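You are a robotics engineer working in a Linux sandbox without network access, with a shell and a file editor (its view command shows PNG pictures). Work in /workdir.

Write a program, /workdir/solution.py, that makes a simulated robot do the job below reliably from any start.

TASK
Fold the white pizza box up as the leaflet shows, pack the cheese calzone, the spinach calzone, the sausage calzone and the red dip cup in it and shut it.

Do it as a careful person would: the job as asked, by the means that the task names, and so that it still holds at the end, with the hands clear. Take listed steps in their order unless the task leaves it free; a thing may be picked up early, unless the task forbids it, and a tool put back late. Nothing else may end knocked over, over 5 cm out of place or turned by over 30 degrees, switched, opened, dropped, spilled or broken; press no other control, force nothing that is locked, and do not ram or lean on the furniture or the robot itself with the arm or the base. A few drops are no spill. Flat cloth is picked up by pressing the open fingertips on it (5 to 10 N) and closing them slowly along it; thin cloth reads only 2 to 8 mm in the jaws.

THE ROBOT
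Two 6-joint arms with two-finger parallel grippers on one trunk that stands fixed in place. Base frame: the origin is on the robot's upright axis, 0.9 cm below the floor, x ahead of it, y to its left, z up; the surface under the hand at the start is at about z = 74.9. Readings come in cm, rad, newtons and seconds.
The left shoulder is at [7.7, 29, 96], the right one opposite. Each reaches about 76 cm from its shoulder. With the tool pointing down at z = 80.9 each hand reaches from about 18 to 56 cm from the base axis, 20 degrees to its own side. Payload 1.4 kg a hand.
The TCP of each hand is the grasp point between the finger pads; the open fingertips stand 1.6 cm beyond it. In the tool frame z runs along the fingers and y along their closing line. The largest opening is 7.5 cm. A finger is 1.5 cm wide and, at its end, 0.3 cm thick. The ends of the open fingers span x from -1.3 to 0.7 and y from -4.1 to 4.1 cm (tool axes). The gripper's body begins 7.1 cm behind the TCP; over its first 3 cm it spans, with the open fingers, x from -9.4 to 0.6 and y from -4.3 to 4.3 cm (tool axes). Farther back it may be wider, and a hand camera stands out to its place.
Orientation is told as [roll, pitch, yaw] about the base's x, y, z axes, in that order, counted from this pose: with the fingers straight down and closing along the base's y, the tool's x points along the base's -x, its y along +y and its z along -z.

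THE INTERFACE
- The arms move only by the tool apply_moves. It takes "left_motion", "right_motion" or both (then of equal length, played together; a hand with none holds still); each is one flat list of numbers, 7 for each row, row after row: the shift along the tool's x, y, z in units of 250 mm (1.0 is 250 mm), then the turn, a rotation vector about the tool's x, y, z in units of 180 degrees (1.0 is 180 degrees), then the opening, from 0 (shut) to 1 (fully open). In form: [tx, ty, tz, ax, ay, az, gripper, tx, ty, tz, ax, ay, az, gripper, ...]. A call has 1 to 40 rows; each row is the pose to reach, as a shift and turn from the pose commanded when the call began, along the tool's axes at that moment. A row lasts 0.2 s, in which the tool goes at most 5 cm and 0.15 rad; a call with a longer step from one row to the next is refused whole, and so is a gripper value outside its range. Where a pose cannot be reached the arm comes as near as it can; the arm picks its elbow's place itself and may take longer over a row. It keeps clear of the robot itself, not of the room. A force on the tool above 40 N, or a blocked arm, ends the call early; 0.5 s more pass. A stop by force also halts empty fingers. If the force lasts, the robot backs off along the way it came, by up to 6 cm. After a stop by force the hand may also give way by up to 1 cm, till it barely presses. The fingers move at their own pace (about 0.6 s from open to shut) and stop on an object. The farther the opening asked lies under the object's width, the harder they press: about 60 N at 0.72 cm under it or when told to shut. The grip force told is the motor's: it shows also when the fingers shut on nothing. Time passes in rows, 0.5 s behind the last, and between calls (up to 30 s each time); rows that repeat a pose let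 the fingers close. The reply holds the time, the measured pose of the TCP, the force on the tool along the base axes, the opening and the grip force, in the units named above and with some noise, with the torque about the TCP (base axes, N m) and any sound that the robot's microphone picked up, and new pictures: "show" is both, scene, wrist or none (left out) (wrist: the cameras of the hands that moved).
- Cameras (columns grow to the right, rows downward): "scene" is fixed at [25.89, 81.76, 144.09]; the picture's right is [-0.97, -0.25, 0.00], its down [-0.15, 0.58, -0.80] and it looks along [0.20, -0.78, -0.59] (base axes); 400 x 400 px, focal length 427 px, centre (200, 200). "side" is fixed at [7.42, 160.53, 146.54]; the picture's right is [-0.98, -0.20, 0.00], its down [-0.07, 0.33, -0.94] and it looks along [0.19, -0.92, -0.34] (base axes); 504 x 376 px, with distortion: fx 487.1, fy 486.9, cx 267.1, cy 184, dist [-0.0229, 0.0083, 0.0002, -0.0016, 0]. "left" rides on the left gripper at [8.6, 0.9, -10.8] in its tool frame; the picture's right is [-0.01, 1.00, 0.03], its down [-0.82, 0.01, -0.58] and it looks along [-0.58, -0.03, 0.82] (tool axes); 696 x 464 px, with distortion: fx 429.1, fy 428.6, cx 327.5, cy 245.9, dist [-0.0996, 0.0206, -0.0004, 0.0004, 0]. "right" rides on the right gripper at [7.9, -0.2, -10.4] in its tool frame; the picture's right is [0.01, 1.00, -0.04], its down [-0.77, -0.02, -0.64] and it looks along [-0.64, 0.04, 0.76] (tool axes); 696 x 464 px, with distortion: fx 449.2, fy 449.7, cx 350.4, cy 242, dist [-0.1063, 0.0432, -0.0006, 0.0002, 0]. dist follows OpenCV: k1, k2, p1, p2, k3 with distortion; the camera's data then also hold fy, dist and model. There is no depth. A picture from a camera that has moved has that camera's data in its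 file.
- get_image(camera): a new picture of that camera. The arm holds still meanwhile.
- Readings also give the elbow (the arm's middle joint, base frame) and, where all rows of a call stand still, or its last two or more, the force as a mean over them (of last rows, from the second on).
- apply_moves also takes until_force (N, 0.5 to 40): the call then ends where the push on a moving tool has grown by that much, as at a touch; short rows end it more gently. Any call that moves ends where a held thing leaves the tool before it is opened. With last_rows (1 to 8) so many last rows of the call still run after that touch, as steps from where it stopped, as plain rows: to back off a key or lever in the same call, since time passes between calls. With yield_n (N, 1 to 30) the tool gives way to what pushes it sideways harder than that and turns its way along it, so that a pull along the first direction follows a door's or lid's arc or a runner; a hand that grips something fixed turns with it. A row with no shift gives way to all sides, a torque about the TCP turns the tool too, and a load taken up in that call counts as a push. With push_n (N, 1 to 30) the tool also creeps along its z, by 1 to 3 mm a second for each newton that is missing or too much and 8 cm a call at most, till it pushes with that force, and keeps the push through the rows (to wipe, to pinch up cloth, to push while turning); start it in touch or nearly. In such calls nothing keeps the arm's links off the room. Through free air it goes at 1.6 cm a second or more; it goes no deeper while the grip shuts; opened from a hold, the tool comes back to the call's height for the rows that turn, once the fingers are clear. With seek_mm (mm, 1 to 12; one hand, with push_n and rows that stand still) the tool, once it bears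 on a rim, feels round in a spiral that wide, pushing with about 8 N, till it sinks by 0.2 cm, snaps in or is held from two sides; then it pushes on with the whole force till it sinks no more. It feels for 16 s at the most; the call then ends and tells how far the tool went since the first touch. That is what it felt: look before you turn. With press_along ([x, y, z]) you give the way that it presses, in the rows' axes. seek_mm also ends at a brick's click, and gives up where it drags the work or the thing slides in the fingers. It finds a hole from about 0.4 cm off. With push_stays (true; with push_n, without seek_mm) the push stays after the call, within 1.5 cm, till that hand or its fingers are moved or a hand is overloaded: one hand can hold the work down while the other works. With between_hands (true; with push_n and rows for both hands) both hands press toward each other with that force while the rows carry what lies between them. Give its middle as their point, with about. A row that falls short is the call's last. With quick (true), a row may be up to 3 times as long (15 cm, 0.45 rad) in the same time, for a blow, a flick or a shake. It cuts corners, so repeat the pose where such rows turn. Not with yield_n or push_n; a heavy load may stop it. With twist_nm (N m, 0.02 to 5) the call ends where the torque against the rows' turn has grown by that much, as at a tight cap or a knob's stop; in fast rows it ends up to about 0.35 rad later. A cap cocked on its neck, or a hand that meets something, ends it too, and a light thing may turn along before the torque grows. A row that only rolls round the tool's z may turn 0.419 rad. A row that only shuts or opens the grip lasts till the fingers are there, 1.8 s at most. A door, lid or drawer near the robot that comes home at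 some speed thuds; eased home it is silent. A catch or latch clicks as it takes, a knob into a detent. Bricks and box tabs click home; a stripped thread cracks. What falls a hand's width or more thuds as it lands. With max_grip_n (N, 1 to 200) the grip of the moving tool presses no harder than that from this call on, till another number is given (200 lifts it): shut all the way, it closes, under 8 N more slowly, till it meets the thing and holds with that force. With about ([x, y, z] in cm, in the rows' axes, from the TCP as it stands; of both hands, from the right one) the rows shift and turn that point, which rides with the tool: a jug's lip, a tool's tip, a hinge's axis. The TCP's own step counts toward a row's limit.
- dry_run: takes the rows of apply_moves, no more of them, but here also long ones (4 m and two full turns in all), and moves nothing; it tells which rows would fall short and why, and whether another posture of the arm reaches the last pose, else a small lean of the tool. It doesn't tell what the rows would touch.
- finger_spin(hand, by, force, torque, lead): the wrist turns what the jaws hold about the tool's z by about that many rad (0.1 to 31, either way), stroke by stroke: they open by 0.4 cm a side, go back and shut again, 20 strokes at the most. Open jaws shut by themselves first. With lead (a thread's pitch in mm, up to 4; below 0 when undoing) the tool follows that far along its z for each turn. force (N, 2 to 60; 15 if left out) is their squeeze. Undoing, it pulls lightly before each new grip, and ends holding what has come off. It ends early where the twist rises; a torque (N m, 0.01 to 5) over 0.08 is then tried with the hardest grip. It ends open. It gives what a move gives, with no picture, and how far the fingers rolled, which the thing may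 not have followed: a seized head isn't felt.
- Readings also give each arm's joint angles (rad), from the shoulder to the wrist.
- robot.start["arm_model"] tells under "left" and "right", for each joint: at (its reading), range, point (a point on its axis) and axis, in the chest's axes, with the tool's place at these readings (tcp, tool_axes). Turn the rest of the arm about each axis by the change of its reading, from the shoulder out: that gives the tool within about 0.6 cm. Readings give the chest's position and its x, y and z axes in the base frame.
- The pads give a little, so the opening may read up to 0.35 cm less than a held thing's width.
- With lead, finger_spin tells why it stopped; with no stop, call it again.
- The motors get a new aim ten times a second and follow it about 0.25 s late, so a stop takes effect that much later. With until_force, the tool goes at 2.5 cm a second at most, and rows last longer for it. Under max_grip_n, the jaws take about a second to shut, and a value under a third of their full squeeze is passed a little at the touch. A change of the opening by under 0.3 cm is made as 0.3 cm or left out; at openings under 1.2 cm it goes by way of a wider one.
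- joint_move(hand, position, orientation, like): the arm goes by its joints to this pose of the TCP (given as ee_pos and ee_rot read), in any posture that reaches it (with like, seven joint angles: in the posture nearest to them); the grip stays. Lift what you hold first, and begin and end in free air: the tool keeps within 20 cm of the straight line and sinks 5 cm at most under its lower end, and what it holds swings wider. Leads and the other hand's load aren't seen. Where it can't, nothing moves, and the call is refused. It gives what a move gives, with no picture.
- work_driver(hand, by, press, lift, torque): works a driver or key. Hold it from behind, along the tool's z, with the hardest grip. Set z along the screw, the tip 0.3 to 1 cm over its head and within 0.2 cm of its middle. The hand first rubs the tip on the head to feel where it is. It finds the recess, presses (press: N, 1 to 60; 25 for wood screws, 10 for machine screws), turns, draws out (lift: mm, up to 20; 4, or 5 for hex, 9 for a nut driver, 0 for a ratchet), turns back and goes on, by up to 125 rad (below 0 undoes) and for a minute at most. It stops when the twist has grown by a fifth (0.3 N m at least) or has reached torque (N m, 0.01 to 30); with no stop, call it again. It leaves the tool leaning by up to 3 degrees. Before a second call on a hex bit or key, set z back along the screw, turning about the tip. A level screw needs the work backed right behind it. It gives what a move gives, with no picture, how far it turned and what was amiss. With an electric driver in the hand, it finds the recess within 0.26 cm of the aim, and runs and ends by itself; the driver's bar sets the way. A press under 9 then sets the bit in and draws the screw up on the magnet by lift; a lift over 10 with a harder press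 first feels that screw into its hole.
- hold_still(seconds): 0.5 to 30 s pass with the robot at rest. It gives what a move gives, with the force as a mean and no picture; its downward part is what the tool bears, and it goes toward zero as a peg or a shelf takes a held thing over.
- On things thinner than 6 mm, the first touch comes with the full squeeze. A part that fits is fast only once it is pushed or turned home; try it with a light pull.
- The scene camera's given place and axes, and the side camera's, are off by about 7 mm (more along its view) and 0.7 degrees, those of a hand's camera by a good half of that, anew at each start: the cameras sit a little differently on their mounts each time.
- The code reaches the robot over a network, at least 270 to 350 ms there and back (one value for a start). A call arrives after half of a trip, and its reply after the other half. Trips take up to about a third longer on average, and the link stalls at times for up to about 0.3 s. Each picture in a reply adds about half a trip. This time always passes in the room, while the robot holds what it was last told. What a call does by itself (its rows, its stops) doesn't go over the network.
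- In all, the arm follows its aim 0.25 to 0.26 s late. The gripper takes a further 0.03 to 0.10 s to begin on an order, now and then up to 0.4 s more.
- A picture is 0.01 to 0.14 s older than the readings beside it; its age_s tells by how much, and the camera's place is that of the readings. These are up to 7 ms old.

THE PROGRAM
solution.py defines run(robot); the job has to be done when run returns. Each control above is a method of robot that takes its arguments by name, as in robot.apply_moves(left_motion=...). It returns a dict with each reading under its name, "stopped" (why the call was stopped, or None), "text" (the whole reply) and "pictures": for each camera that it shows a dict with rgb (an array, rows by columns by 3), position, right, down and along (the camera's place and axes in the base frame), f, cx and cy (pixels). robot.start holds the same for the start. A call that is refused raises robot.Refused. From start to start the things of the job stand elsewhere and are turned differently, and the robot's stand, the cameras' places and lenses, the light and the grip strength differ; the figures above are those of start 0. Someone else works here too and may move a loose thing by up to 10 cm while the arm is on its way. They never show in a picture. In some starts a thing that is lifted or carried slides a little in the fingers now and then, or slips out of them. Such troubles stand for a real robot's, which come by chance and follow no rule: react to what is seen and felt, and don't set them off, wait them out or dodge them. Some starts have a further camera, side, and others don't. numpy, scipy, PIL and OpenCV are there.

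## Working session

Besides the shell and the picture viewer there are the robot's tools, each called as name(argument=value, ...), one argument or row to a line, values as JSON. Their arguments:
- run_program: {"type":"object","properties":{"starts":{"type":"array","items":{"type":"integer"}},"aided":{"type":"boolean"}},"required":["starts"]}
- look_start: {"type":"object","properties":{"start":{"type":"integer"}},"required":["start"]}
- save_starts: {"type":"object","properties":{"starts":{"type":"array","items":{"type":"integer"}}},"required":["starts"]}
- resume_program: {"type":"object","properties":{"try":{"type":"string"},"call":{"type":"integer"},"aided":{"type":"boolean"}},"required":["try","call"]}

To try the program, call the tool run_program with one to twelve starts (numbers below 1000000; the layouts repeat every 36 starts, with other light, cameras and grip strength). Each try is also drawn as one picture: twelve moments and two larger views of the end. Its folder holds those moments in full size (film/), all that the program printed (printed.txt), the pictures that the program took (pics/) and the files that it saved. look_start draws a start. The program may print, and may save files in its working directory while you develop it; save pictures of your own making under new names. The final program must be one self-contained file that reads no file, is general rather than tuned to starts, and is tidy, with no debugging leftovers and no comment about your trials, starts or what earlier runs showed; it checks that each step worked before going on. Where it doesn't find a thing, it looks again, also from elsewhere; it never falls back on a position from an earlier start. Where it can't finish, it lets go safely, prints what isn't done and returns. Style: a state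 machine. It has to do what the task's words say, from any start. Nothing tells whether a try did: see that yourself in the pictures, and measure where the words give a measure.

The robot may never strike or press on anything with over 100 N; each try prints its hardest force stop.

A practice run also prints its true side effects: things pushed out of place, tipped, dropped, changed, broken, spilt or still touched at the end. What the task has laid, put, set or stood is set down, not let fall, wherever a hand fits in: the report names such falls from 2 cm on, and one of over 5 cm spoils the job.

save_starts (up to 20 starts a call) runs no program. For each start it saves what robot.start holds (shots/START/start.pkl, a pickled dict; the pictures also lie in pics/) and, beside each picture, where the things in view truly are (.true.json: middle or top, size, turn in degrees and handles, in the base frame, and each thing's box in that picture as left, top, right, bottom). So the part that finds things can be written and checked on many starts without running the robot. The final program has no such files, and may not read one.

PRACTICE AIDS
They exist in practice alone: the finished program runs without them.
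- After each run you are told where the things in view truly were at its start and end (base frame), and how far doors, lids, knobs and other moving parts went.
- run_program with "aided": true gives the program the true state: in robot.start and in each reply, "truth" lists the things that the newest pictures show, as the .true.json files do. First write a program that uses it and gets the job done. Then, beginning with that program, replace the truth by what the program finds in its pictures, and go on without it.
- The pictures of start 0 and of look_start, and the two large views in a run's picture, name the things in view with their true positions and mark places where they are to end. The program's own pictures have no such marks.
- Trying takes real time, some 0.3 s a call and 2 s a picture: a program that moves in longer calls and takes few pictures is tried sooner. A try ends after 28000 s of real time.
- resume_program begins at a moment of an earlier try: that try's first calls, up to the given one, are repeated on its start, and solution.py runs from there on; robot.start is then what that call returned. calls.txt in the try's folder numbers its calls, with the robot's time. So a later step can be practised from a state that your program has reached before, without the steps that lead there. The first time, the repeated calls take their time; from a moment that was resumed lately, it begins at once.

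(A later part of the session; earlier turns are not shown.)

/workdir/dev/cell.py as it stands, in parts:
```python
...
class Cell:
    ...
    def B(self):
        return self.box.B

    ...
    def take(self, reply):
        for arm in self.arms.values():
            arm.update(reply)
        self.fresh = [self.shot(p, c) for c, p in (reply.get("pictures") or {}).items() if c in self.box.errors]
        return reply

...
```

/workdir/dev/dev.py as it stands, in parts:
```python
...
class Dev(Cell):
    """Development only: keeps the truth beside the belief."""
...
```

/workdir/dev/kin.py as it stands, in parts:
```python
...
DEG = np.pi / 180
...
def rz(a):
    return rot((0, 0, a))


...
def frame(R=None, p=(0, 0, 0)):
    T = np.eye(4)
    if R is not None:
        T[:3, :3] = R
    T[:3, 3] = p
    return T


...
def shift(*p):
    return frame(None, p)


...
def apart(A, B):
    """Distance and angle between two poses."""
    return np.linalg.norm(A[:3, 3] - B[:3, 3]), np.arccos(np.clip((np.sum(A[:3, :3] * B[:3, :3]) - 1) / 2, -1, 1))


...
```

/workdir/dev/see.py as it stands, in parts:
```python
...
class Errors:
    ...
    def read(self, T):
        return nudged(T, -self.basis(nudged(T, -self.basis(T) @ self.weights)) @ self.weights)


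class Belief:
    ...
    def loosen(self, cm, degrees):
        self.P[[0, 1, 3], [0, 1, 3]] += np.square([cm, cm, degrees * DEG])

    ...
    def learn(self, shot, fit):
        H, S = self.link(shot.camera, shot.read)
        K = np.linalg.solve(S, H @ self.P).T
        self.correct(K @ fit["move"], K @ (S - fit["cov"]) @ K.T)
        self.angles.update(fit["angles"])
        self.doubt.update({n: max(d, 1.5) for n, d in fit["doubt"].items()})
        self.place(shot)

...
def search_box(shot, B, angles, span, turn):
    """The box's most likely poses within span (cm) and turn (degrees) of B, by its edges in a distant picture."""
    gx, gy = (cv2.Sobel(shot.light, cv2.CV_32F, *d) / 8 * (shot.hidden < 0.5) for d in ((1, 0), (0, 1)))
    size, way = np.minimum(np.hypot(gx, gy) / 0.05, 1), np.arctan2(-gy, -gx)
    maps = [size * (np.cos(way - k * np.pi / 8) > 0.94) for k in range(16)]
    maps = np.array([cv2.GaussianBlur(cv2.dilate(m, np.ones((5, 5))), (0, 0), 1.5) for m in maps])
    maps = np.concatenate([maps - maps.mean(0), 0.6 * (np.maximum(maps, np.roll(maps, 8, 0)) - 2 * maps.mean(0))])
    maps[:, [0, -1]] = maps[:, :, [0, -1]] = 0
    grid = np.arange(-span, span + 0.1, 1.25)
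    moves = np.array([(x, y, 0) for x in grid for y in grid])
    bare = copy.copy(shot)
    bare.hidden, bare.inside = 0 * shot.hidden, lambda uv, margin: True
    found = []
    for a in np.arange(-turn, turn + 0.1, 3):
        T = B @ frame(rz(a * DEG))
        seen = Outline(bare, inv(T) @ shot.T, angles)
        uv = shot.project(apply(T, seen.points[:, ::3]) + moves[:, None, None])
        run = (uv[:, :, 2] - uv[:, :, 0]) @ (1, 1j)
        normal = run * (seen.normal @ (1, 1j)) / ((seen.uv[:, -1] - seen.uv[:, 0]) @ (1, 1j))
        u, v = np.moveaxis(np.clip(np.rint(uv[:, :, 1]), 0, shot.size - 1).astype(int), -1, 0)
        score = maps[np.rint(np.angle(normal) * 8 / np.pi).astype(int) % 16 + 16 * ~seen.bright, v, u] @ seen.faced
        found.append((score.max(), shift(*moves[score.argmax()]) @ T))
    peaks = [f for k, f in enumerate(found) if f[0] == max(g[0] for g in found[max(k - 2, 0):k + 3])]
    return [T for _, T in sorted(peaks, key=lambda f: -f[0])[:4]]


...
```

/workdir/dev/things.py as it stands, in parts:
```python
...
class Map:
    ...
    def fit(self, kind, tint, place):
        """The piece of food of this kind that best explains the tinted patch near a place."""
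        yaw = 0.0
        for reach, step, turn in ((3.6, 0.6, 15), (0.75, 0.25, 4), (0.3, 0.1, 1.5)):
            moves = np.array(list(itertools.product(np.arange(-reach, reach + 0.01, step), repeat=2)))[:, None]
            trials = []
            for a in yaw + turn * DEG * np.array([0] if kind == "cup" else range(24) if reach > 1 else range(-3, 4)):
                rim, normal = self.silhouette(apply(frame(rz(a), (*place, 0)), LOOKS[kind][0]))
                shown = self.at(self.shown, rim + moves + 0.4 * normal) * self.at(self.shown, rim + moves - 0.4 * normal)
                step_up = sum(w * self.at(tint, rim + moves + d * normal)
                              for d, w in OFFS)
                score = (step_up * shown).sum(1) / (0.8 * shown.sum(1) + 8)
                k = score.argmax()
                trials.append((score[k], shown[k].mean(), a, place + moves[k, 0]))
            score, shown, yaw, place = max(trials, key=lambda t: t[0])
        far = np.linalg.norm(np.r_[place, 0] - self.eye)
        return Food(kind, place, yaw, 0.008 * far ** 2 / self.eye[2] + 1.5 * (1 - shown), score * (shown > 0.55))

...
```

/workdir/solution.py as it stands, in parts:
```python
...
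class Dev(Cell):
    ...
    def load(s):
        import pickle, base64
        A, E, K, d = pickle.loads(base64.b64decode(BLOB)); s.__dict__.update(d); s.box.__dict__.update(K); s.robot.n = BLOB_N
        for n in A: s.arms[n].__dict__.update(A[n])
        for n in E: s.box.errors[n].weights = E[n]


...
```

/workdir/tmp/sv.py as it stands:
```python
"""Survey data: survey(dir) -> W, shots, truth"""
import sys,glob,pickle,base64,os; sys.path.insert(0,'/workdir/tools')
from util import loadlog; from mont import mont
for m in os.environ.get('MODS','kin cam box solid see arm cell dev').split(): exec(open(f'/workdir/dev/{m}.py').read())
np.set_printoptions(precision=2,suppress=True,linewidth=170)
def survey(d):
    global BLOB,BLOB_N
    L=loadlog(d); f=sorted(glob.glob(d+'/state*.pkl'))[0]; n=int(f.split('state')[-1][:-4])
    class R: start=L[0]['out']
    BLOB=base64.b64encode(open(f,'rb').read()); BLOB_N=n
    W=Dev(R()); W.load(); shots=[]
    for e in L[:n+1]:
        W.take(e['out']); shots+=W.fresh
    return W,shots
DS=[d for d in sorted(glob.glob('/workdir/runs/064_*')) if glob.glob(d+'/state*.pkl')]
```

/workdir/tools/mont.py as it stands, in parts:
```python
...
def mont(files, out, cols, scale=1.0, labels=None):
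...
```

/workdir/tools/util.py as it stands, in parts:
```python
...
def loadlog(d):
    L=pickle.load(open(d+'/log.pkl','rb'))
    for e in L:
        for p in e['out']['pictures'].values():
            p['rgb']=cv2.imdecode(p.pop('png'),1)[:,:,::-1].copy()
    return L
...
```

```bash
cd /workdir && sed -i 's/PP\[0\]/0.7/; s/PP\[1\]/0.8/; s/in OFFS)/in ((-0.7, 0.4), (-0.15, 0.6), (0.45, -0.5), (0.8, -0.5)))/' dev/things.py && cat > tmp/s5.py <<'EOF'
exec(open('/workdir/tmp/sv.py').read())
L=loadlog(DS[-1])
class R: start=L[0]['out']
W=Dev(R()); S={}
for e in L[:21]:
    W.take(e['out'])
    for s in W.fresh: S[e['n'],s.camera[0]]=s
print(list(S),W.b['centre'],W.b['yaw'])
shot=S[3,'s']; ims=[cv2.resize(shot.rgb[...,::-1],None,fx=1.5,fy=1.5)]+[S[k].rgb[...,::-1].copy() for k in S if k[0]==0 and k[1]!='s']
for T in search_box(shot,shift(41,7,74.3),W.ang,26,180)+[frame(rz(W.b['yaw']*DEG),W.b['centre'])]:
    trial=copy.deepcopy(W.box); trial.B=T; trial.loosen(2,3); ev=[]
    for k in [(3,'s')]+[k for k in S if k[1]!='s']:
        fit=trial.fit(S[k])
        if fit: trial.learn(S[k],fit); ev.append(f"{k[0]}{k[1]}:{fit['evidence']:.0f}/{fit['share']:.1f}")
    print(T[:2,3],round(np.arctan2(T[1,0],T[0,0])/DEG),*ev,trial.B[:3,3])
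mont(ims,'/workdir/tmp/a.png',3,.7)
EOF
python3 tmp/s5.py
```

```text
[(0, 's'), (0, 'r'), (0, 'l'), (3, 's'), (4, 'l'), (5, 'l'), (6, 'l'), (7, 'l'), (8, 'l'), (9, 'l'), (11, 'l'), (13, 'r'), (14, 'r'), (15, 'r'), (16, 'r'), (17, 'r'), (18, 'r'), (19, 'r')] [39.4, 1.6, 74.2] 135.0
[66.25 31.  ] 81 3s:3/0.4 0l:-10/0.4 5l:-17/0.3 6l:-14/0.3 7l:2/0.4 8l:-2/0.4 9l:28/0.4 11l:-14/0.3 14r:-5/0.4 15r:4/0.6 17r:11/0.5 [66.47 32.21 76.89]
[41.25 27.25] 174 3s:46/0.6 0l:-15/0.4 4l:-34/0.2 5l:-19/0.3 6l:-34/0.1 7l:-38/0.2 8l:-11/0.3 9l:-4/0.4 11l:42/0.7 13r:-15/0.3 14r:-19/0.4 15r:-38/0.1 16r:-19/0.3 17r:-41/0.1 [41.24 27.1  73.32]
[40. 21.] -3 3s:19/0.5 0l:-31/0.3 4l:-12/0.3 5l:-39/0.1 6l:-27/0.3 7l:-48/0.2 8l:-43/0.3 9l:-42/0.3 11l:-57/0.2 13r:-25/0.2 14r:-71/0.2 15r:-48/0.1 16r:-37/0.3 17r:-33/0.2 [42.5  21.4  69.95]
[ 23.75 -11.5 ] -45 3s:19/0.8 0r:5/0.8 0l:27/0.6 4l:9/0.5 5l:-17/0.4 6l:2/0.5 7l:34/0.6 8l:-14/0.4 9l:0/0.5 11l:-26/0.3 13r:-8/0.4 14r:-23/0.4 15r:-16/0.4 16r:-16/0.3 17r:-8/0.4 18r:0/0.8 19r:2/0.7 [ 22.87 -14.58  73.75]
[39.4  1.6] 135 3s:36/0.9 0r:9/1.0 0l:188/1.0 4l:143/1.0 5l:151/1.0 6l:149/1.0 7l:136/1.0 8l:122/1.0 9l:56/1.0 11l:63/1.0 13r:62/1.0 14r:100/1.0 15r:158/1.0 16r:183/1.0 17r:185/1.0 18r:23/1.0 19r:17/1.0 [40.18  1.57 74.51]
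```

View /workdir/tmp/a.png

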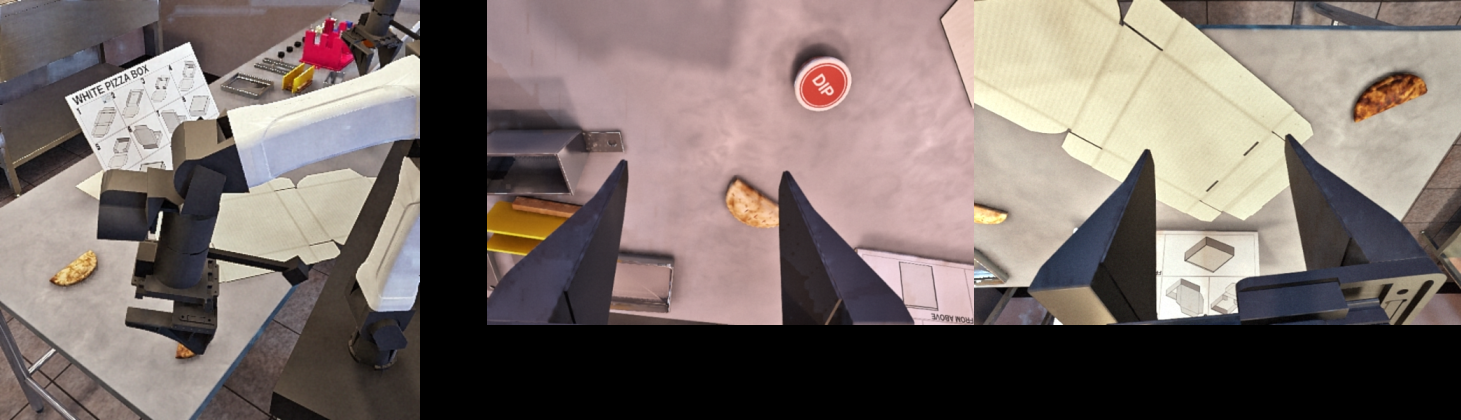

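```bash
cd /workdir && python3 - <<'EOF'
s=open('dev/see.py').read()
s=s.replace("""    maps = np.array([cv2.GaussianBlur(cv2.dilate(m, np.ones((5, 5))), (0, 0), 1.5) for m in maps])
""","""    cm = shot.K[0, 0] / np.linalg.norm(shot.T[:3, 3] - B[:3, 3])
    maps = np.array([cv2.GaussianBlur(cv2.dilate(m, np.ones((int(1.2 * cm) + 1,) * 2)), (0, 0), 0.4 * cm) for m in maps])
""")
open('dev/see.py','w').write(s)
EOF
cat > tmp/s5.py <<'EOF'
exec(open('/workdir/tmp/sv.py').read())
import time
for d in DS:
    L=loadlog(d)
    class R: start=L[0]['out']
    W=Dev(R()); S={'s':[],'l':[],'r':[]}
    for e in L[:21]:
        W.take(e['out'])
        for s in W.fresh: S[s.camera[0]].append(s)
    Tt=frame(rz(W.b['yaw']*DEG),W.b['centre']); out=[]; t=time.time()
    for s in (S['s'][0],S['s'][1],S['l'][0],S['l'][4],S['r'][4]):
        c=[apart(T,Tt) for T in search_box(s,shift(41,7,74.3),W.ang,26,180)]
        out.append([f'{k}:{d:.0f},{a/DEG:.0f}' for k,(d,a) in enumerate(c) if d<7 and a<.2])
    print(d[-2:],*out,round(time.time()-t,1))
EOF
python3 tmp/s5.py
```

```text
37 ['0:1,0'] ['0:1,0'] ['0:1,3'] ['0:2,3'] ['0:3,0'] 15.4
38 ['0:1,0'] ['0:1,0'] ['0:2,3'] ['0:1,3'] ['0:5,0'] 15.3
40 ['0:1,2'] ['0:1,2'] ['0:3,4'] ['1:5,7'] ['1:2,1'] 13.9
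42 ['0:5,1'] ['0:5,1'] [] [] [] 8.4
43 ['0:2,0'] ['0:2,0'] ['0:1,0'] ['0:4,0'] ['0:5,3'] 14.2
46 ['0:2,0'] ['0:2,0'] ['0:2,6'] ['0:3,9'] ['0:2,0'] 14.3
50 ['0:2,0'] ['0:2,0'] ['0:3,0'] ['0:4,0'] ['0:2,0'] 15.1
57 ['0:0,0'] ['0:0,0'] ['0:1,0'] ['0:2,0'] ['1:3,3'] 13.5
63 ['0:1,0'] ['0:1,0'] ['0:1,3'] ['0:2,3'] ['0:1,3'] 13.7
65 ['0:3,0', '1:3,6'] ['0:3,0'] ['1:2,0'] ['0:1,0', '3:5,6'] ['0:2,0', '3:3,6'] 14.0
70 ['0:1,0'] [] ['0:2,0'] ['1:4,6'] ['0:2,0'] 16.9
```

```bash
cd /workdir && python3 - <<'EOF'
import pickle,glob
seen=set()
for d in sorted(glob.glob('runs/05[4-9]*')+glob.glob('runs/06[0-3]*')):
    try: L=pickle.load(open(d+'/log.pkl','rb'))
    except: continue
    for e in L:
        o=e['out']
        for l in o['text'].split('\n'):
            if ('heard' in l or 'reach' in l) and l not in seen: seen.add(l); print(d,e['n'],l[:200],[k for k in o if not k.startswith(('left','right'))], o.get('heard'))
EOF
cat runs/056*/printed.txt | cut -c1-260; cat runs/057*/printed.txt | cut -c1-200; grep -l joint_move runs/*/solution.py | head -3; df -h /workdir | tail -1
```

```text
runs/056_start18 272 heard: click, click ['stopped', 'text', 'clock', 'chest position', 'chest axes', 'heard', 'truth', 'pictures'] click, click
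[269] sq 4.5 [ -6.9 -10.2   6.2] front=90 inner=121 rim=50 side+=88 | l [  5.1 -10.3   2.7] F[8. 1. 2.] w1.31 | 41.5 15.7 176.0 
[270] press [ -6.8 -10.2   5.7] front=90 inner=115 rim=56 side+=88 | l [  5.2 -10.3   2.3] F[ 3. -0. 22.] w1.31 | 41.5 15.7 176.0 
[271] slide 2 [ -5.7 -10.1   5.5] front=90 inner=115 rim=63 side+=88 | l [  6.2 -10.4   1.7] F[-15.   1.  21.] w1.03 | 41.2 15.7 177.0 
   ## heard: click, click
[272] slide -2 [ -6.3 -10.1   5.4] front=90 inner=98 rim=82 side+=89 | l [  5.8 -10.5   2.5] F[12.  1. 24.] w1.03 | 41.2 15.7 176.0 
[273] slide -2 [ -6.6 -10.2   5.3] front=90 inner=94 rim=86 side+=89 | l [  5.8 -10.6   3.6] F[13.  1. 25.] w1.03 | 41.3 15.7 176.0 
[274] slide 2 [ -5.2 -10.2   5.2] front=90 inner=94 rim=87 side+=89 | l [  7.1 -10.4   3.2] F[-16.   1.  22.] w1.03 | 40.8 15.8 178.0 
[276] open [ -5.6 -10.2   5.9] front=90 inner=94 rim=85 side+=89 | l [  6.8 -10.4   3.7] F[-3. -1.  1.] w5.01 | 40.8 15.8 178.0 
[278] up [ -5.7 -10.2  13.2] front=90 inner=94 rim=85 side+=89 | l [  6.7 -10.4  11. ] F[ 0. -0. -3.] w5.04 | 40.8 15.8 178.0 
dump 278
calls 278 cpu 0.1
[291] pinch wing+ r (0, 1, 0, 36) 0.4 i[-2.6 27.5  0.4] w4.26 g5 o-0.4 3.82 peak 0.0 be+=81 be-=81 fe+=90 rim=85 side+=89 | 40.9 15.9 179.0 
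[301] pinch wing+ r (0, 1, 0, 36) 0.4 i[-2.5 27.6  0.3] w4.28 g8 o-0.3 4.0 peak 35.5 be+=81 be-=81 fe+=90 rim=85 side+=89 wing+=11(17) | 41.1 16.0 179.0 
[324] sweep wing+ l (20, -1, -6, -10, -10) [-6. 23.] 0.6  27:16 38:27 45:33 51:39 56:46 64:54 73:63 90:82 111/1.3:109 144/1.4:135 168/1.3:162 x1.5 rest 91; be+=81 be-=81 side+=89 side-=89(86) wing+=91
dump 324
[336] pinch wing- r (10, -1, 0, 36) 0.4 i[ -2.8 -27.8  -0.1] w4.09 g2 o-0.9 3.75 peak 0.0 be+=81 be-=81 front=90 rim=85 side-=89 wing+=91 | 40.6 16.1 177.0 
[346] pinch wing- r (0, -1, 0, 36) 0.4 i[ -2.7 -27.5  -0.2] w4.23 g7 o-1.0 4.07 peak 37.3 be+=81 be-=81 front=90 rim=85 side-=89 wing+=91 wing-=14 | 40.2 16.1 175.0 
[370] sweep wing- r (20, 1, -6, -10, -10) [ 1. 30.] 0.6  30:28 43:40 53:50 63:59 71:67 79:74 89:81 92:83 101:89 122:107 158/0.5:142 175/0.9:171 x2.2 rest 95; be+=81 be-=81 side+=89 side-=89 wing+=91 w
dump 370
[381] pinch flap r (0, -1, -4, 46) 0.3 i[-2.7 -3.8  0. ] w4.35 g7 o-0.5 3.84 peak 47.5 be+=81 be-=81 flap=21 front=90 rim=85 side+=89 wing+=91 wing-=96 | 40.5 16.3 175.0 
[402] sweep flap r (0, -1, 0, -20, -20) [-0. 18.] 0.9  42:39 55:52 65:62 74:69 82:74 100:90 120:109 142:131 162:154 x0.0 rest 75; be+=81 be-=81 flap=85(75) inner=94 side+=89 side-=89 wing+=91 wing-=96
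dump 402
calls 402 cpu 8.9
/dev/vda        252G  3.2G   78G   4% /
```

```bash
cd /workdir && ls . dev tools tmp && wc -l dev/*.py && cat mk && cat dev/kin.py dev/cam.py dev/box.py dev/solid.py
```

```text
.:
__pycache__
blob
dev
lp
mk
pics
runs
shots
solution.py
start0
tmp
tools

dev:
arm.py
arm0.py
blob.py
box.py
calib.py
cam.py
cell.py
cell0.py
dev.py
e1.py
e10.py
e11.py
e12.py
e13.py
e14.py
e15.py
e16.py
e17.py
e18.py
e19.py
e2.py
e20.py
e21.py
e22.py
e23.py
e3.py
e4.py
e5.py
e6.py
e7.py
e8.py
e9.py
exp_cal.py
kin.py
log.py
ops0.py
ops1.py
ops2.py
ops3.py
ops4.py
ops5.py
pack0.py
pin0.py
see.py
see0.py
solid.py
things.py
tries.py

tmp:
A.npy
D.pkl
a.png
b.png
base.py
chk.py
d1.py
d2.py
db.py
db2.py
err0.py
err1.py
err2.py
err3.py
f.py
feas.py
fit0.py
fits.pkl
g1.py
g2.py
g3.py
g4.py
j.py
j2.py
j3.py
j4.py
lay.png
lay.py
log.pkl
m.png
m.py
m2.png
o0.txt
o1.txt
rl.py
rp.py
s1.py
s2.py
s3.py
s4.py
s5.py
state105.pkl
state107.pkl
state134.pkl
state139.pkl
state158.pkl
state166.pkl
state18.pkl
state180.pkl
state182.pkl
state187.pkl
state197.pkl
state20.pkl
state201.pkl
state220.pkl
state240.pkl
state241.pkl
state245.pkl
state246.pkl
state247.pkl
state251.pkl
state252.pkl
state253.pkl
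state257.pkl
state261.pkl
state310.pkl
state340.pkl
state369.pkl
state42.pkl
state43.pkl
state430.pkl
state442.pkl
state45.pkl
state451.pkl
state463.pkl
state470.pkl
state472.pkl
state476.pkl
state480.pkl
state483.pkl
state484.pkl
state491.pkl
state505.pkl
state53.pkl
state59.pkl
state86.pkl
sv.py
t1.py
t2.py
t3.py
v.py
w.py

tools:
lg.py
mock.py
mont.py
util.py
    200 dev/arm.py
    219 dev/arm0.py
      2 dev/blob.py
     96 dev/box.py
      8 dev/calib.py
     66 dev/cam.py
    112 dev/cell.py
     62 dev/cell0.py
     35 dev/dev.py
     22 dev/e1.py
     29 dev/e10.py
     19 dev/e11.py
     21 dev/e12.py
     11 dev/e13.py
      4 dev/e14.py
      8 dev/e15.py
      5 dev/e16.py
      6 dev/e17.py
      9 dev/e18.py
     13 dev/e19.py
     24 dev/e2.py
     17 dev/e20.py
     36 dev/e21.py
     55 dev/e22.py
     56 dev/e23.py
     26 dev/e3.py
     24 dev/e4.py
     19 dev/e5.py
     22 dev/e6.py
     13 dev/e7.py
     29 dev/e8.py
     25 dev/e9.py
     40 dev/exp_cal.py
    167 dev/kin.py
     33 dev/log.py
     48 dev/ops0.py
    104 dev/ops1.py
    173 dev/ops2.py
    201 dev/ops3.py
    253 dev/ops4.py
    288 dev/ops5.py
     71 dev/pack0.py
     36 dev/pin0.py
    296 dev/see.py
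     94 dev/see0.py
     70 dev/solid.py
    132 dev/things.py
     10 dev/tries.py
   3309 total
#!/bin/bash
cd /workdir; out=""; for f in "$@"; do cat dev/$f.py; echo; echo; done > solution.py; cat dev/log.py >> solution.py; python3 -m py_compile solution.py
import numpy as np
from scipy.spatial.transform import Rotation as Rot

DOWN = np.diag([-1.0, 1.0, -1.0])
SIDE = {"left": 1.0, "right": -1.0}
X, Y, Z = np.eye(3)
TIP = np.array([0.1, 0.0, 1.5])
DEG = np.pi / 180


def unit(v):
    v = np.asarray(v, float)
    return v / np.linalg.norm(v)


def rot(v):
    """Rotation matrix of a rotation vector."""
    x, y, z = v
    a = np.sqrt(x * x + y * y + z * z)
    if a < 1e-12:
        return np.eye(3)
    k = np.array([[0, -z, y], [z, 0, -x], [-y, x, 0]]) / a
    return np.eye(3) + np.sin(a) * k + (1 - np.cos(a)) * (k @ k)


def spin(axis, angles):
    """Rotation matrices about one unit axis."""
    x, y, z = axis
    k = np.array([[0, -z, y], [z, 0, -x], [-y, x, 0]])
    a = np.asarray(angles)[..., None, None]
    return np.eye(3) + np.sin(a) * k + (1 - np.cos(a)) * (k @ k)


def rotvec(R):
    return Rot.from_matrix(R).as_rotvec()


def rz(a):
    return rot((0, 0, a))


def wrap(a):
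    return (a + np.pi) % (2 * np.pi) - np.pi


def frame(R=None, p=(0, 0, 0)):
    T = np.eye(4)
    if R is not None:
        T[:3, :3] = R
    T[:3, 3] = p
    return T


def inv(T):
    return frame(T[:3, :3].T, -T[:3, :3].T @ T[:3, 3])


def apply(T, P):
    return np.asarray(P, float) @ T[:3, :3].T + T[:3, 3]


def pose_of(pos, rpy):
    return frame(Rot.from_euler("xyz", rpy).as_matrix() @ DOWN, pos)


def rpy_of(T):
    return Rot.from_matrix(T[:3, :3] @ DOWN).as_euler("xyz")


def hinge(point, axis, angle):
    R = rot(np.asarray(axis, float) * angle)
    return frame(R, point - R @ point)


def shift(*p):
    return frame(None, p)


def between(A, B, t):
    return frame(A[:3, :3] @ rot(t * rotvec(A[:3, :3].T @ B[:3, :3])), A[:3, 3] + t * (B[:3, 3] - A[:3, 3]))


def apart(A, B):
    """Distance and angle between two poses."""
    return np.linalg.norm(A[:3, 3] - B[:3, 3]), np.arccos(np.clip((np.sum(A[:3, :3] * B[:3, :3]) - 1) / 2, -1, 1))


def cross(a, b):
    return np.array([a[1] * b[2] - a[2] * b[1], a[2] * b[0] - a[0] * b[2], a[0] * b[1] - a[1] * b[0]])


def aim(place, along, camera, point=TIP):
    """Tool pose that has its point at place, its fingers along one direction and its camera toward another."""
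    z = unit(along)
    y = unit(cross(z, camera))
    R = np.array([cross(y, z), y, z]).T
    return frame(R, np.asarray(place, float) - R @ point)


class Chain:
    """Kinematics of one arm. Angles are kept as for the right arm; the left one's are mirrored."""

    UPPER, FORE, LINK = 26.4, np.array([24.5, 6.0]), 7.4
    WRIST = np.array([-4.4, 0.0, -16.63])
    FLANGE = np.array([[0.0, 0, 1], [0, 1, 0], [-1, 0, 0]])
    LIVE = [0, 1, 3, 4, 5, 6]
    ZERO = np.array([0, 0, 0, 0, np.pi / 2, 0])

    def __init__(self, name, model):
        s = -SIDE[name]
        self.sign = np.array([s, 1, 1, 1, s, s])
        self.base = np.array([6.0, 30.0 * SIDE[name], 96.0])
        ends = self.sign * (np.array(model["range"])[self.LIVE].T - self.ZERO)
        self.low, self.high = ends.min(0), ends.max(0)

    def angles(self, reading):
        return self.sign * (np.array(reading)[self.LIVE] - self.ZERO)

    def reading(self, q):
        return np.insert(q * self.sign + self.ZERO, 2, 0.0)

    def joints(self, q):
        """Points on the six axes, the axes, and the tool's pose, for joint angles (.., 6)."""
        q = np.moveaxis(q, -1, 0)
        A = spin(Z, q[0])
        y = A[..., 1]
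        shoulder = self.base + 2.0 * A[..., 0]
        elbow = shoulder + self.UPPER * (A @ spin(Y, q[1]))[..., 2]
        B = A @ spin(Y, q[1] + q[2] - np.pi / 2)
        pitch = elbow + B @ (self.FORE[0], 0, self.FORE[1])
        C = B @ spin(Y, q[3])
        wrist = pitch + self.LINK * C[..., 0]
        D = C @ spin(Z, -q[4])
        T = np.zeros(q.shape[1:] + (4, 4))
        T[..., :3, :3] = D @ spin(X, q[5]) @ self.FLANGE
        T[..., :3, 3] = wrist - T[..., :3, :3] @ self.WRIST
        T[..., 3, 3] = 1
        points = np.stack([self.base + 0 * y, shoulder, elbow, pitch, wrist, wrist], -2)
        return points, np.stack([A[..., 2], y, y, y, -C[..., 2], D[..., 0]], -2), T

    def fk(self, q):
        return self.joints(q)[2]

    def jacobian(self, q):
        P, A, T = self.joints(q)
        return np.vstack([np.cross(A, T[:3, 3] - P).T, A.T])

    def ik(self, T):
        """Joint angles for tool poses (.., 4, 4), and how far (rad) they stay inside their ranges."""
        R = T[..., :3, :3]
        x, y, z = np.moveaxis(T[..., :3, 3] + R @ self.WRIST - self.base, -1, 0)
        q0 = np.arctan2(y, x)
        M = R @ self.FLANGE.T
        c, s = np.cos(q0)[..., None], np.sin(q0)[..., None]
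        ahead, aside = c * M[..., 0, :] + s * M[..., 1, :], c * M[..., 1, :] - s * M[..., 0, :]
        phi = np.arctan2(-M[..., 2, 0], ahead[..., 0])
        r = np.hypot(x, y) - 2.0 - self.LINK * np.cos(phi)
        h = z + self.LINK * np.sin(phi)
        fore = np.hypot(*self.FORE)
        c = (r * r + h * h - self.UPPER ** 2 - fore ** 2) / (2 * self.UPPER * fore)
        bend = np.arccos(np.clip(c, -1, 1))
        q1 = np.arctan2(r, h) - np.arctan2(fore * np.sin(bend), self.UPPER + fore * np.cos(bend))
        q2 = bend + np.arctan2(self.FORE[1], self.FORE[0])
        q = np.stack([q0, q1, q2, wrap(phi - q1 - q2 + np.pi / 2), -np.arcsin(np.clip(aside[..., 0], -1, 1)),
                      np.arctan2(-aside[..., 2], aside[..., 1])], -1)
        straight = np.where(c < 1, bend - 0.3, 0.7 - c)
        return q, np.minimum(np.minimum(q - self.low, self.high - q).min(-1), straight)
import copy

import cv2


class Shot:
    """A picture with its lens and the camera's pose (columns: right, down, along)."""

    def __init__(self, pic, camera, read=None):
        self.rgb = np.ascontiguousarray(pic["rgb"])
        self.K = np.array([[pic["f"], 0, pic["cx"] - 0.5], [0, pic.get("fy", pic["f"]), pic["cy"] - 0.5], [0, 0, 1]])
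        self.dist = np.array(pic.get("dist", np.zeros(5)), float)
        u, _, vt = np.linalg.svd(np.array([pic["right"], pic["down"], pic["along"]], float).T)
        self.T = frame(u @ vt, pic["position"])
        self.size = np.array(self.rgb.shape[1::-1])
        self.grey = cv2.cvtColor(self.rgb, cv2.COLOR_RGB2GRAY).astype(np.float32)
        self.light = np.log(cv2.GaussianBlur(self.grey, (0, 0), 0.7) + 40)
        self.hidden = np.zeros_like(self.grey)
        self.camera, self.read = camera, self.T if read is None else read
        self.mount = inv(self.read) @ self.T

    def hide(self, spheres, margin):
        """Marks what these spheres cover."""
        C = apply(inv(self.T), spheres[:, :3])
        for (u, v), c, r in zip(self.pixels(C), C, spheres[:, 3] + margin):
            if c[2] > r + 2 and np.hypot(*c[:2]) < 1.25 * c[2] + r:
                cv2.circle(self.hidden, (int(u), int(v)), int(self.K[0, 0] * r * np.linalg.norm(c) / c[2] ** 2), 1, -1)

    def hide_block(self, T, low, high):
        P = apply(T, np.stack(np.meshgrid(*np.linspace(low, high, 6).T), -1).reshape(-1, 3))
        uv = self.project(P)
        uv = uv[(np.abs(uv - self.size / 2) < 1.3 * self.K[0, 0]).all(1)]
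        if len(uv) > 2:
            cv2.fillConvexPoly(self.hidden, cv2.convexHull(uv.astype(np.int32)), 1)

    def pixels(self, C):
        """Pixels of points given in the camera's own frame; far outside for what is out of view."""
        z = np.maximum(C[..., 2], 1e-3)
        x, y = C[..., 0] / z, C[..., 1] / z
        k1, k2, p1, p2, k3 = self.dist
        r = np.minimum(x * x + y * y, 1.6)
        s = 1 + r * (k1 + r * (k2 + r * k3))
        u = x * s + 2 * p1 * x * y + p2 * (r + 2 * x * x)
        v = y * s + p1 * (r + 2 * y * y) + 2 * p2 * x * y
        uv = np.stack([self.K[0, 0] * u + self.K[0, 2], self.K[1, 1] * v + self.K[1, 2]], -1)
        return np.where(C[..., 2:] > 0.5, np.clip(uv, -9e3, 9e3), -9e3)

    def project(self, P, T=None):
        return self.pixels(apply(inv(self.T if T is None else T), P))

    def rays(self, uv, T=None):
        xy = cv2.undistortPoints(np.asarray(uv, float).reshape(-1, 1, 2), self.K, self.dist)[:, 0]
        return np.c_[xy, np.ones(len(xy))] @ (self.T if T is None else T)[:3, :3].T

    def on_level(self, uv, z, T=None):
        T = self.T if T is None else T
        d = self.rays(uv, T)
        return T[:3, 3] + d * ((z - T[2, 3]) / np.minimum(d[:, 2], -1e-3))[:, None]

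    def inside(self, uv, margin=2):
        return ((uv > margin) & (uv < self.size - 1 - margin)).all(-1)


def sample(image, uv):
    uv = np.asarray(uv, np.float32)
    return cv2.remap(image, uv[..., 0], uv[..., 1], cv2.INTER_LINEAR, borderMode=cv2.BORDER_REPLICATE)
CARD = 0.28


def both(half):
    """An outline that is symmetric in x, from its half at x > 0 (listed by rising y)."""
    return half + [(-x, y) for x, y in half[::-1]]


def _panels():
    """name: (parent, point on the crease, crease axis, outline), all on the flat blank."""
    P = {
        "base": (None, (0, 0), (1, 0), both([(10.16, -10.66), (10.16, 10.66)])),
        "front": ("base", (0, -10.66), (-1, 0), both([(10.3, -15.97), (10.3, -10.66)])),
        "rim": ("front", (0, -15.97), (-1, 0), both([(10.0, -16.65), (10.0, -15.97)])),
        "inner": ("rim", (0, -16.65), (-1, 0), both([(4.0, -21.92), (4.15, -22.2), (7.25, -22.2),
                                                     (7.4, -21.92), (9.7, -21.92), (9.95, -16.65)])),
        "back": ("base", (0, 10.66), (1, 0), both([(10.16, 10.66), (10.16, 15.96)])),
        "lid": ("back", (0, 15.96), (1, 0), both([(9.7, 15.96), (9.7, 36.26)])),
        "flap": ("lid", (0, 36.26), (1, 0), both([(9.15, 36.26), (7.95, 40.72)])),
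    }
    side = [(10.16, -10.32), (15.48, -10.32), (15.48, 10.32), (10.16, 10.32)]
    ear = [(10.45, 10.32), (15.28, 10.32), (15.28, 14.35), (14.25, 16.3), (10.45, 16.3)]
    wing = [(9.7, 16.7), (10.6, 16.85), (11.5, 17.35), (12.4, 18.3), (13.25, 19.6), (14.12, 21.45),
            (14.12, 33.9), (9.7, 35.45)]
    for s, tag in ((1, "+"), (-1, "-")):
        P["side" + tag] = ("base", (10.16 * s, 0), (0, -s), [(x * s, y) for x, y in side][::s])
        P["wing" + tag] = ("lid", (9.7 * s, 0), (0, -s), [(x * s, y) for x, y in wing][::s])
        for e, end in ((1, "back ear"), (-1, "front ear")):
            P[end + tag] = ("side" + tag, (0, 10.32 * e), (e, 0), [(x * s, y * e) for x, y in ear][::s * e])
    return {n: (a, np.r_[p, 0.0], np.r_[d, 0.0], np.array(o)) for n, (a, p, d, o) in P.items()}


PANELS = _panels()
SLOTS = [np.array([(3.8, -10.25), (7.4, -10.25), (7.4, -9.8), (3.8, -9.8)]) - (dx, 0) for dx in (0, 11.2)]


def unfold(angles):
    """Pose of each panel (flat blank -> box frame) for these crease angles, in degrees."""
    T = {}
    for name, (parent, point, axis, _) in PANELS.items():
        T[name] = T[parent] @ hinge(point, axis, np.radians(angles.get(name, 0.0))) if parent else np.eye(4)
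    return T


def within(outline, P):
    """Which of the points P (.., 2) lie inside the outline."""
    x, y = P[..., 0], P[..., 1]
    hit = np.zeros(x.shape, bool)
    for (ax, ay), (bx, by) in zip(outline, np.roll(outline, -1, 0)):
        if ay != by:
            hit ^= ((ay > y) != (by > y)) & (x < ax + (y - ay) * (bx - ax) / (by - ay))
    return hit


def rim_points(outline, step, inset=0.35):
    """Points along an anticlockwise outline, with their outward normals."""
    P, N = [], []
    for a, b in zip(outline, np.roll(outline, -1, 0)):
        length = np.linalg.norm(b - a)
        if length > 2 * inset:
            t = (b - a) / length
            for s in np.linspace(inset, length - inset, max(1, int(length / step))):
                P.append(a + t * s)
                N.append((t[1], -t[0]))
    return np.array(P), np.array(N)


def crease(name, angles={}):
    """Frame on a panel's crease, in the box frame: x runs on from the parent panel, y along the crease."""
    parent, point, axis, _ = PANELS[name]
    return unfold(angles)[parent] @ frame(np.array([cross(Z, axis), -axis, Z]).T, point)


def family(name):
    """The panel and all that hang on it."""
    out = [name]
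    for n, (parent, *_) in PANELS.items():
        if parent in out:
            out.append(n)
    return out


def bent(degrees):
    """The turn of a panel about its crease, in the crease's frame."""
    return frame(rot((0, -degrees * DEG, 0)))


def depth_of(name):
    """How far a panel reaches from its crease."""
    _, point, axis, outline = PANELS[name]
    return ((outline - point[:2]) @ cross(Z, axis)[:2]).max()


def box_blocks(B, angles):
    return {n: (B @ T, np.r_[PANELS[n][3].min(0), -CARD / 2], np.r_[PANELS[n][3].max(0), CARD / 2])
            for n, T in unfold(angles).items()}
from scipy.spatial.distance import cdist


def _finger():
    """Spheres (x, y outward from the pad, z, radius) that fill one finger."""
    S = []
    for z, back, thick in ((1.3, -0.4, 0.3), (0.8, -0.8, 0.34), (0.1, -1.3, 0.45), (-0.8, -2.2, 0.65), (-1.9, -3.3, 0.9),
                           (-3.2, -4.9, 1.3), (-4.6, -7.5, 1.7), (-6.0, -9.4, 2.2)):
        r = thick / 2
        S += [(x, r, z, r) for x in np.linspace(0.7 - r, back + r, int((0.7 - back) / (1.4 * thick)) + 2)]
    return np.array(S)


FINGER = _finger()
PALM = np.array([(-4.4, 0, z, 3.0) for z in (-11.0, -13.5, -16.0, -18.5)]
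                + [(x, y, -8.1, 1.2) for x in (-8.3, -5.7, -3.1, -0.5) for y in (-3.3, -1.1, 1.1, 3.3)]
                + [(x, 0, -12.3, 0.7) for x in (0.0, 2.0, 4.0, 6.0)] + [(8.8, 0, -11.6, 2.0), (-8.3, 0, -10, 1.5)])


def hand_spheres(width):
    """Spheres of the whole hand in the tool frame, the fingers first."""
    one = FINGER + (0, width / 2, 0, 0)
    return np.vstack([one, one * (1, -1, 1, 1), PALM])


def arm_spheres(chain, q, width):
    """Spheres (.., n, 4) of the hand, the upper arm, the forearm and the wrist, in the base frame."""
    P, A, T = chain.joints(q)
    shoulder, elbow, pitch, wrist = (P[..., k:k + 1, :] for k in range(1, 5))
    across, up = A[..., 1:2, :], -A[..., 4:5, :]
    hand = hand_spheres(width)
    knee = elbow + 0.057 * (pitch - elbow) - 0.231 * np.cross(across, pitch - elbow)
    t = np.linspace(0, 1, 7)[:, None]
    centres = np.concatenate([hand[:, :3] @ np.swapaxes(T[..., :3, :3], -1, -2) + T[..., None, :3, 3],
                              shoulder + t[1:] * (elbow - shoulder), knee + t * (pitch - knee),
                              wrist + 6.5 * up, pitch + 3.0 * up + 0.3 * (wrist - pitch)], -2)
    radii = np.r_[hand[:, 3], [4.0] * 7, [3.4] * 5, 3.8, 3.6, 3.0]
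    return np.concatenate([centres, radii[:, None] + 0 * centres[..., :1]], -1)


BULK = np.r_[np.tile(FINGER[:, 2] < -2.5, 2), np.ones(len(PALM) + 15, bool)]


def gap_between(A, B):
    """Least distance of the spheres A (.., n, 4) from the spheres B (m, 4)."""
    d = (cdist(A[..., :3].reshape(-1, 3), B[:, :3]) - B[:, 3]).min(1)
    return (d.reshape(A.shape[:-1]) - A[..., 3]).min(-1)


class Blocks:
    """Obstacles as turned blocks, each given as (pose, low corner, high corner)."""

    def __init__(self, blocks):
        self.R = np.array([T[:3, :3] for T, _, _ in blocks])
        self.middle = np.array([apply(T, np.add(a, b) / 2) for T, a, b in blocks])
        self.half = np.array([np.subtract(b, a) / 2 for _, a, b in blocks])

    def gap(self, S):
        """Least distance of the spheres (.., n, 4) from the blocks."""
        P, least = S[..., :3].reshape(-1, 3), np.inf
        for R, middle, half in zip(self.R, self.middle, self.half):
            d = np.abs((P - middle) @ R) - half
            out = np.maximum(d, 0)
            deep = np.minimum(np.maximum(np.maximum(d[:, 0], d[:, 1]), d[:, 2]), 0)
            least = np.minimum(least, np.sqrt(np.einsum("ij,ij->i", out, out)) + deep)
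        return (least.reshape(S.shape[:-1]) - S[..., 3]).min(-1)


TRUNK = [(np.eye(4), (-8, -45, 79), (18, 45, 88.3)), (np.eye(4), (-8, -7, 0), (8, 7, 81)),
         (np.eye(4), (-3, -3, 80), (3, 3, 200))]
```

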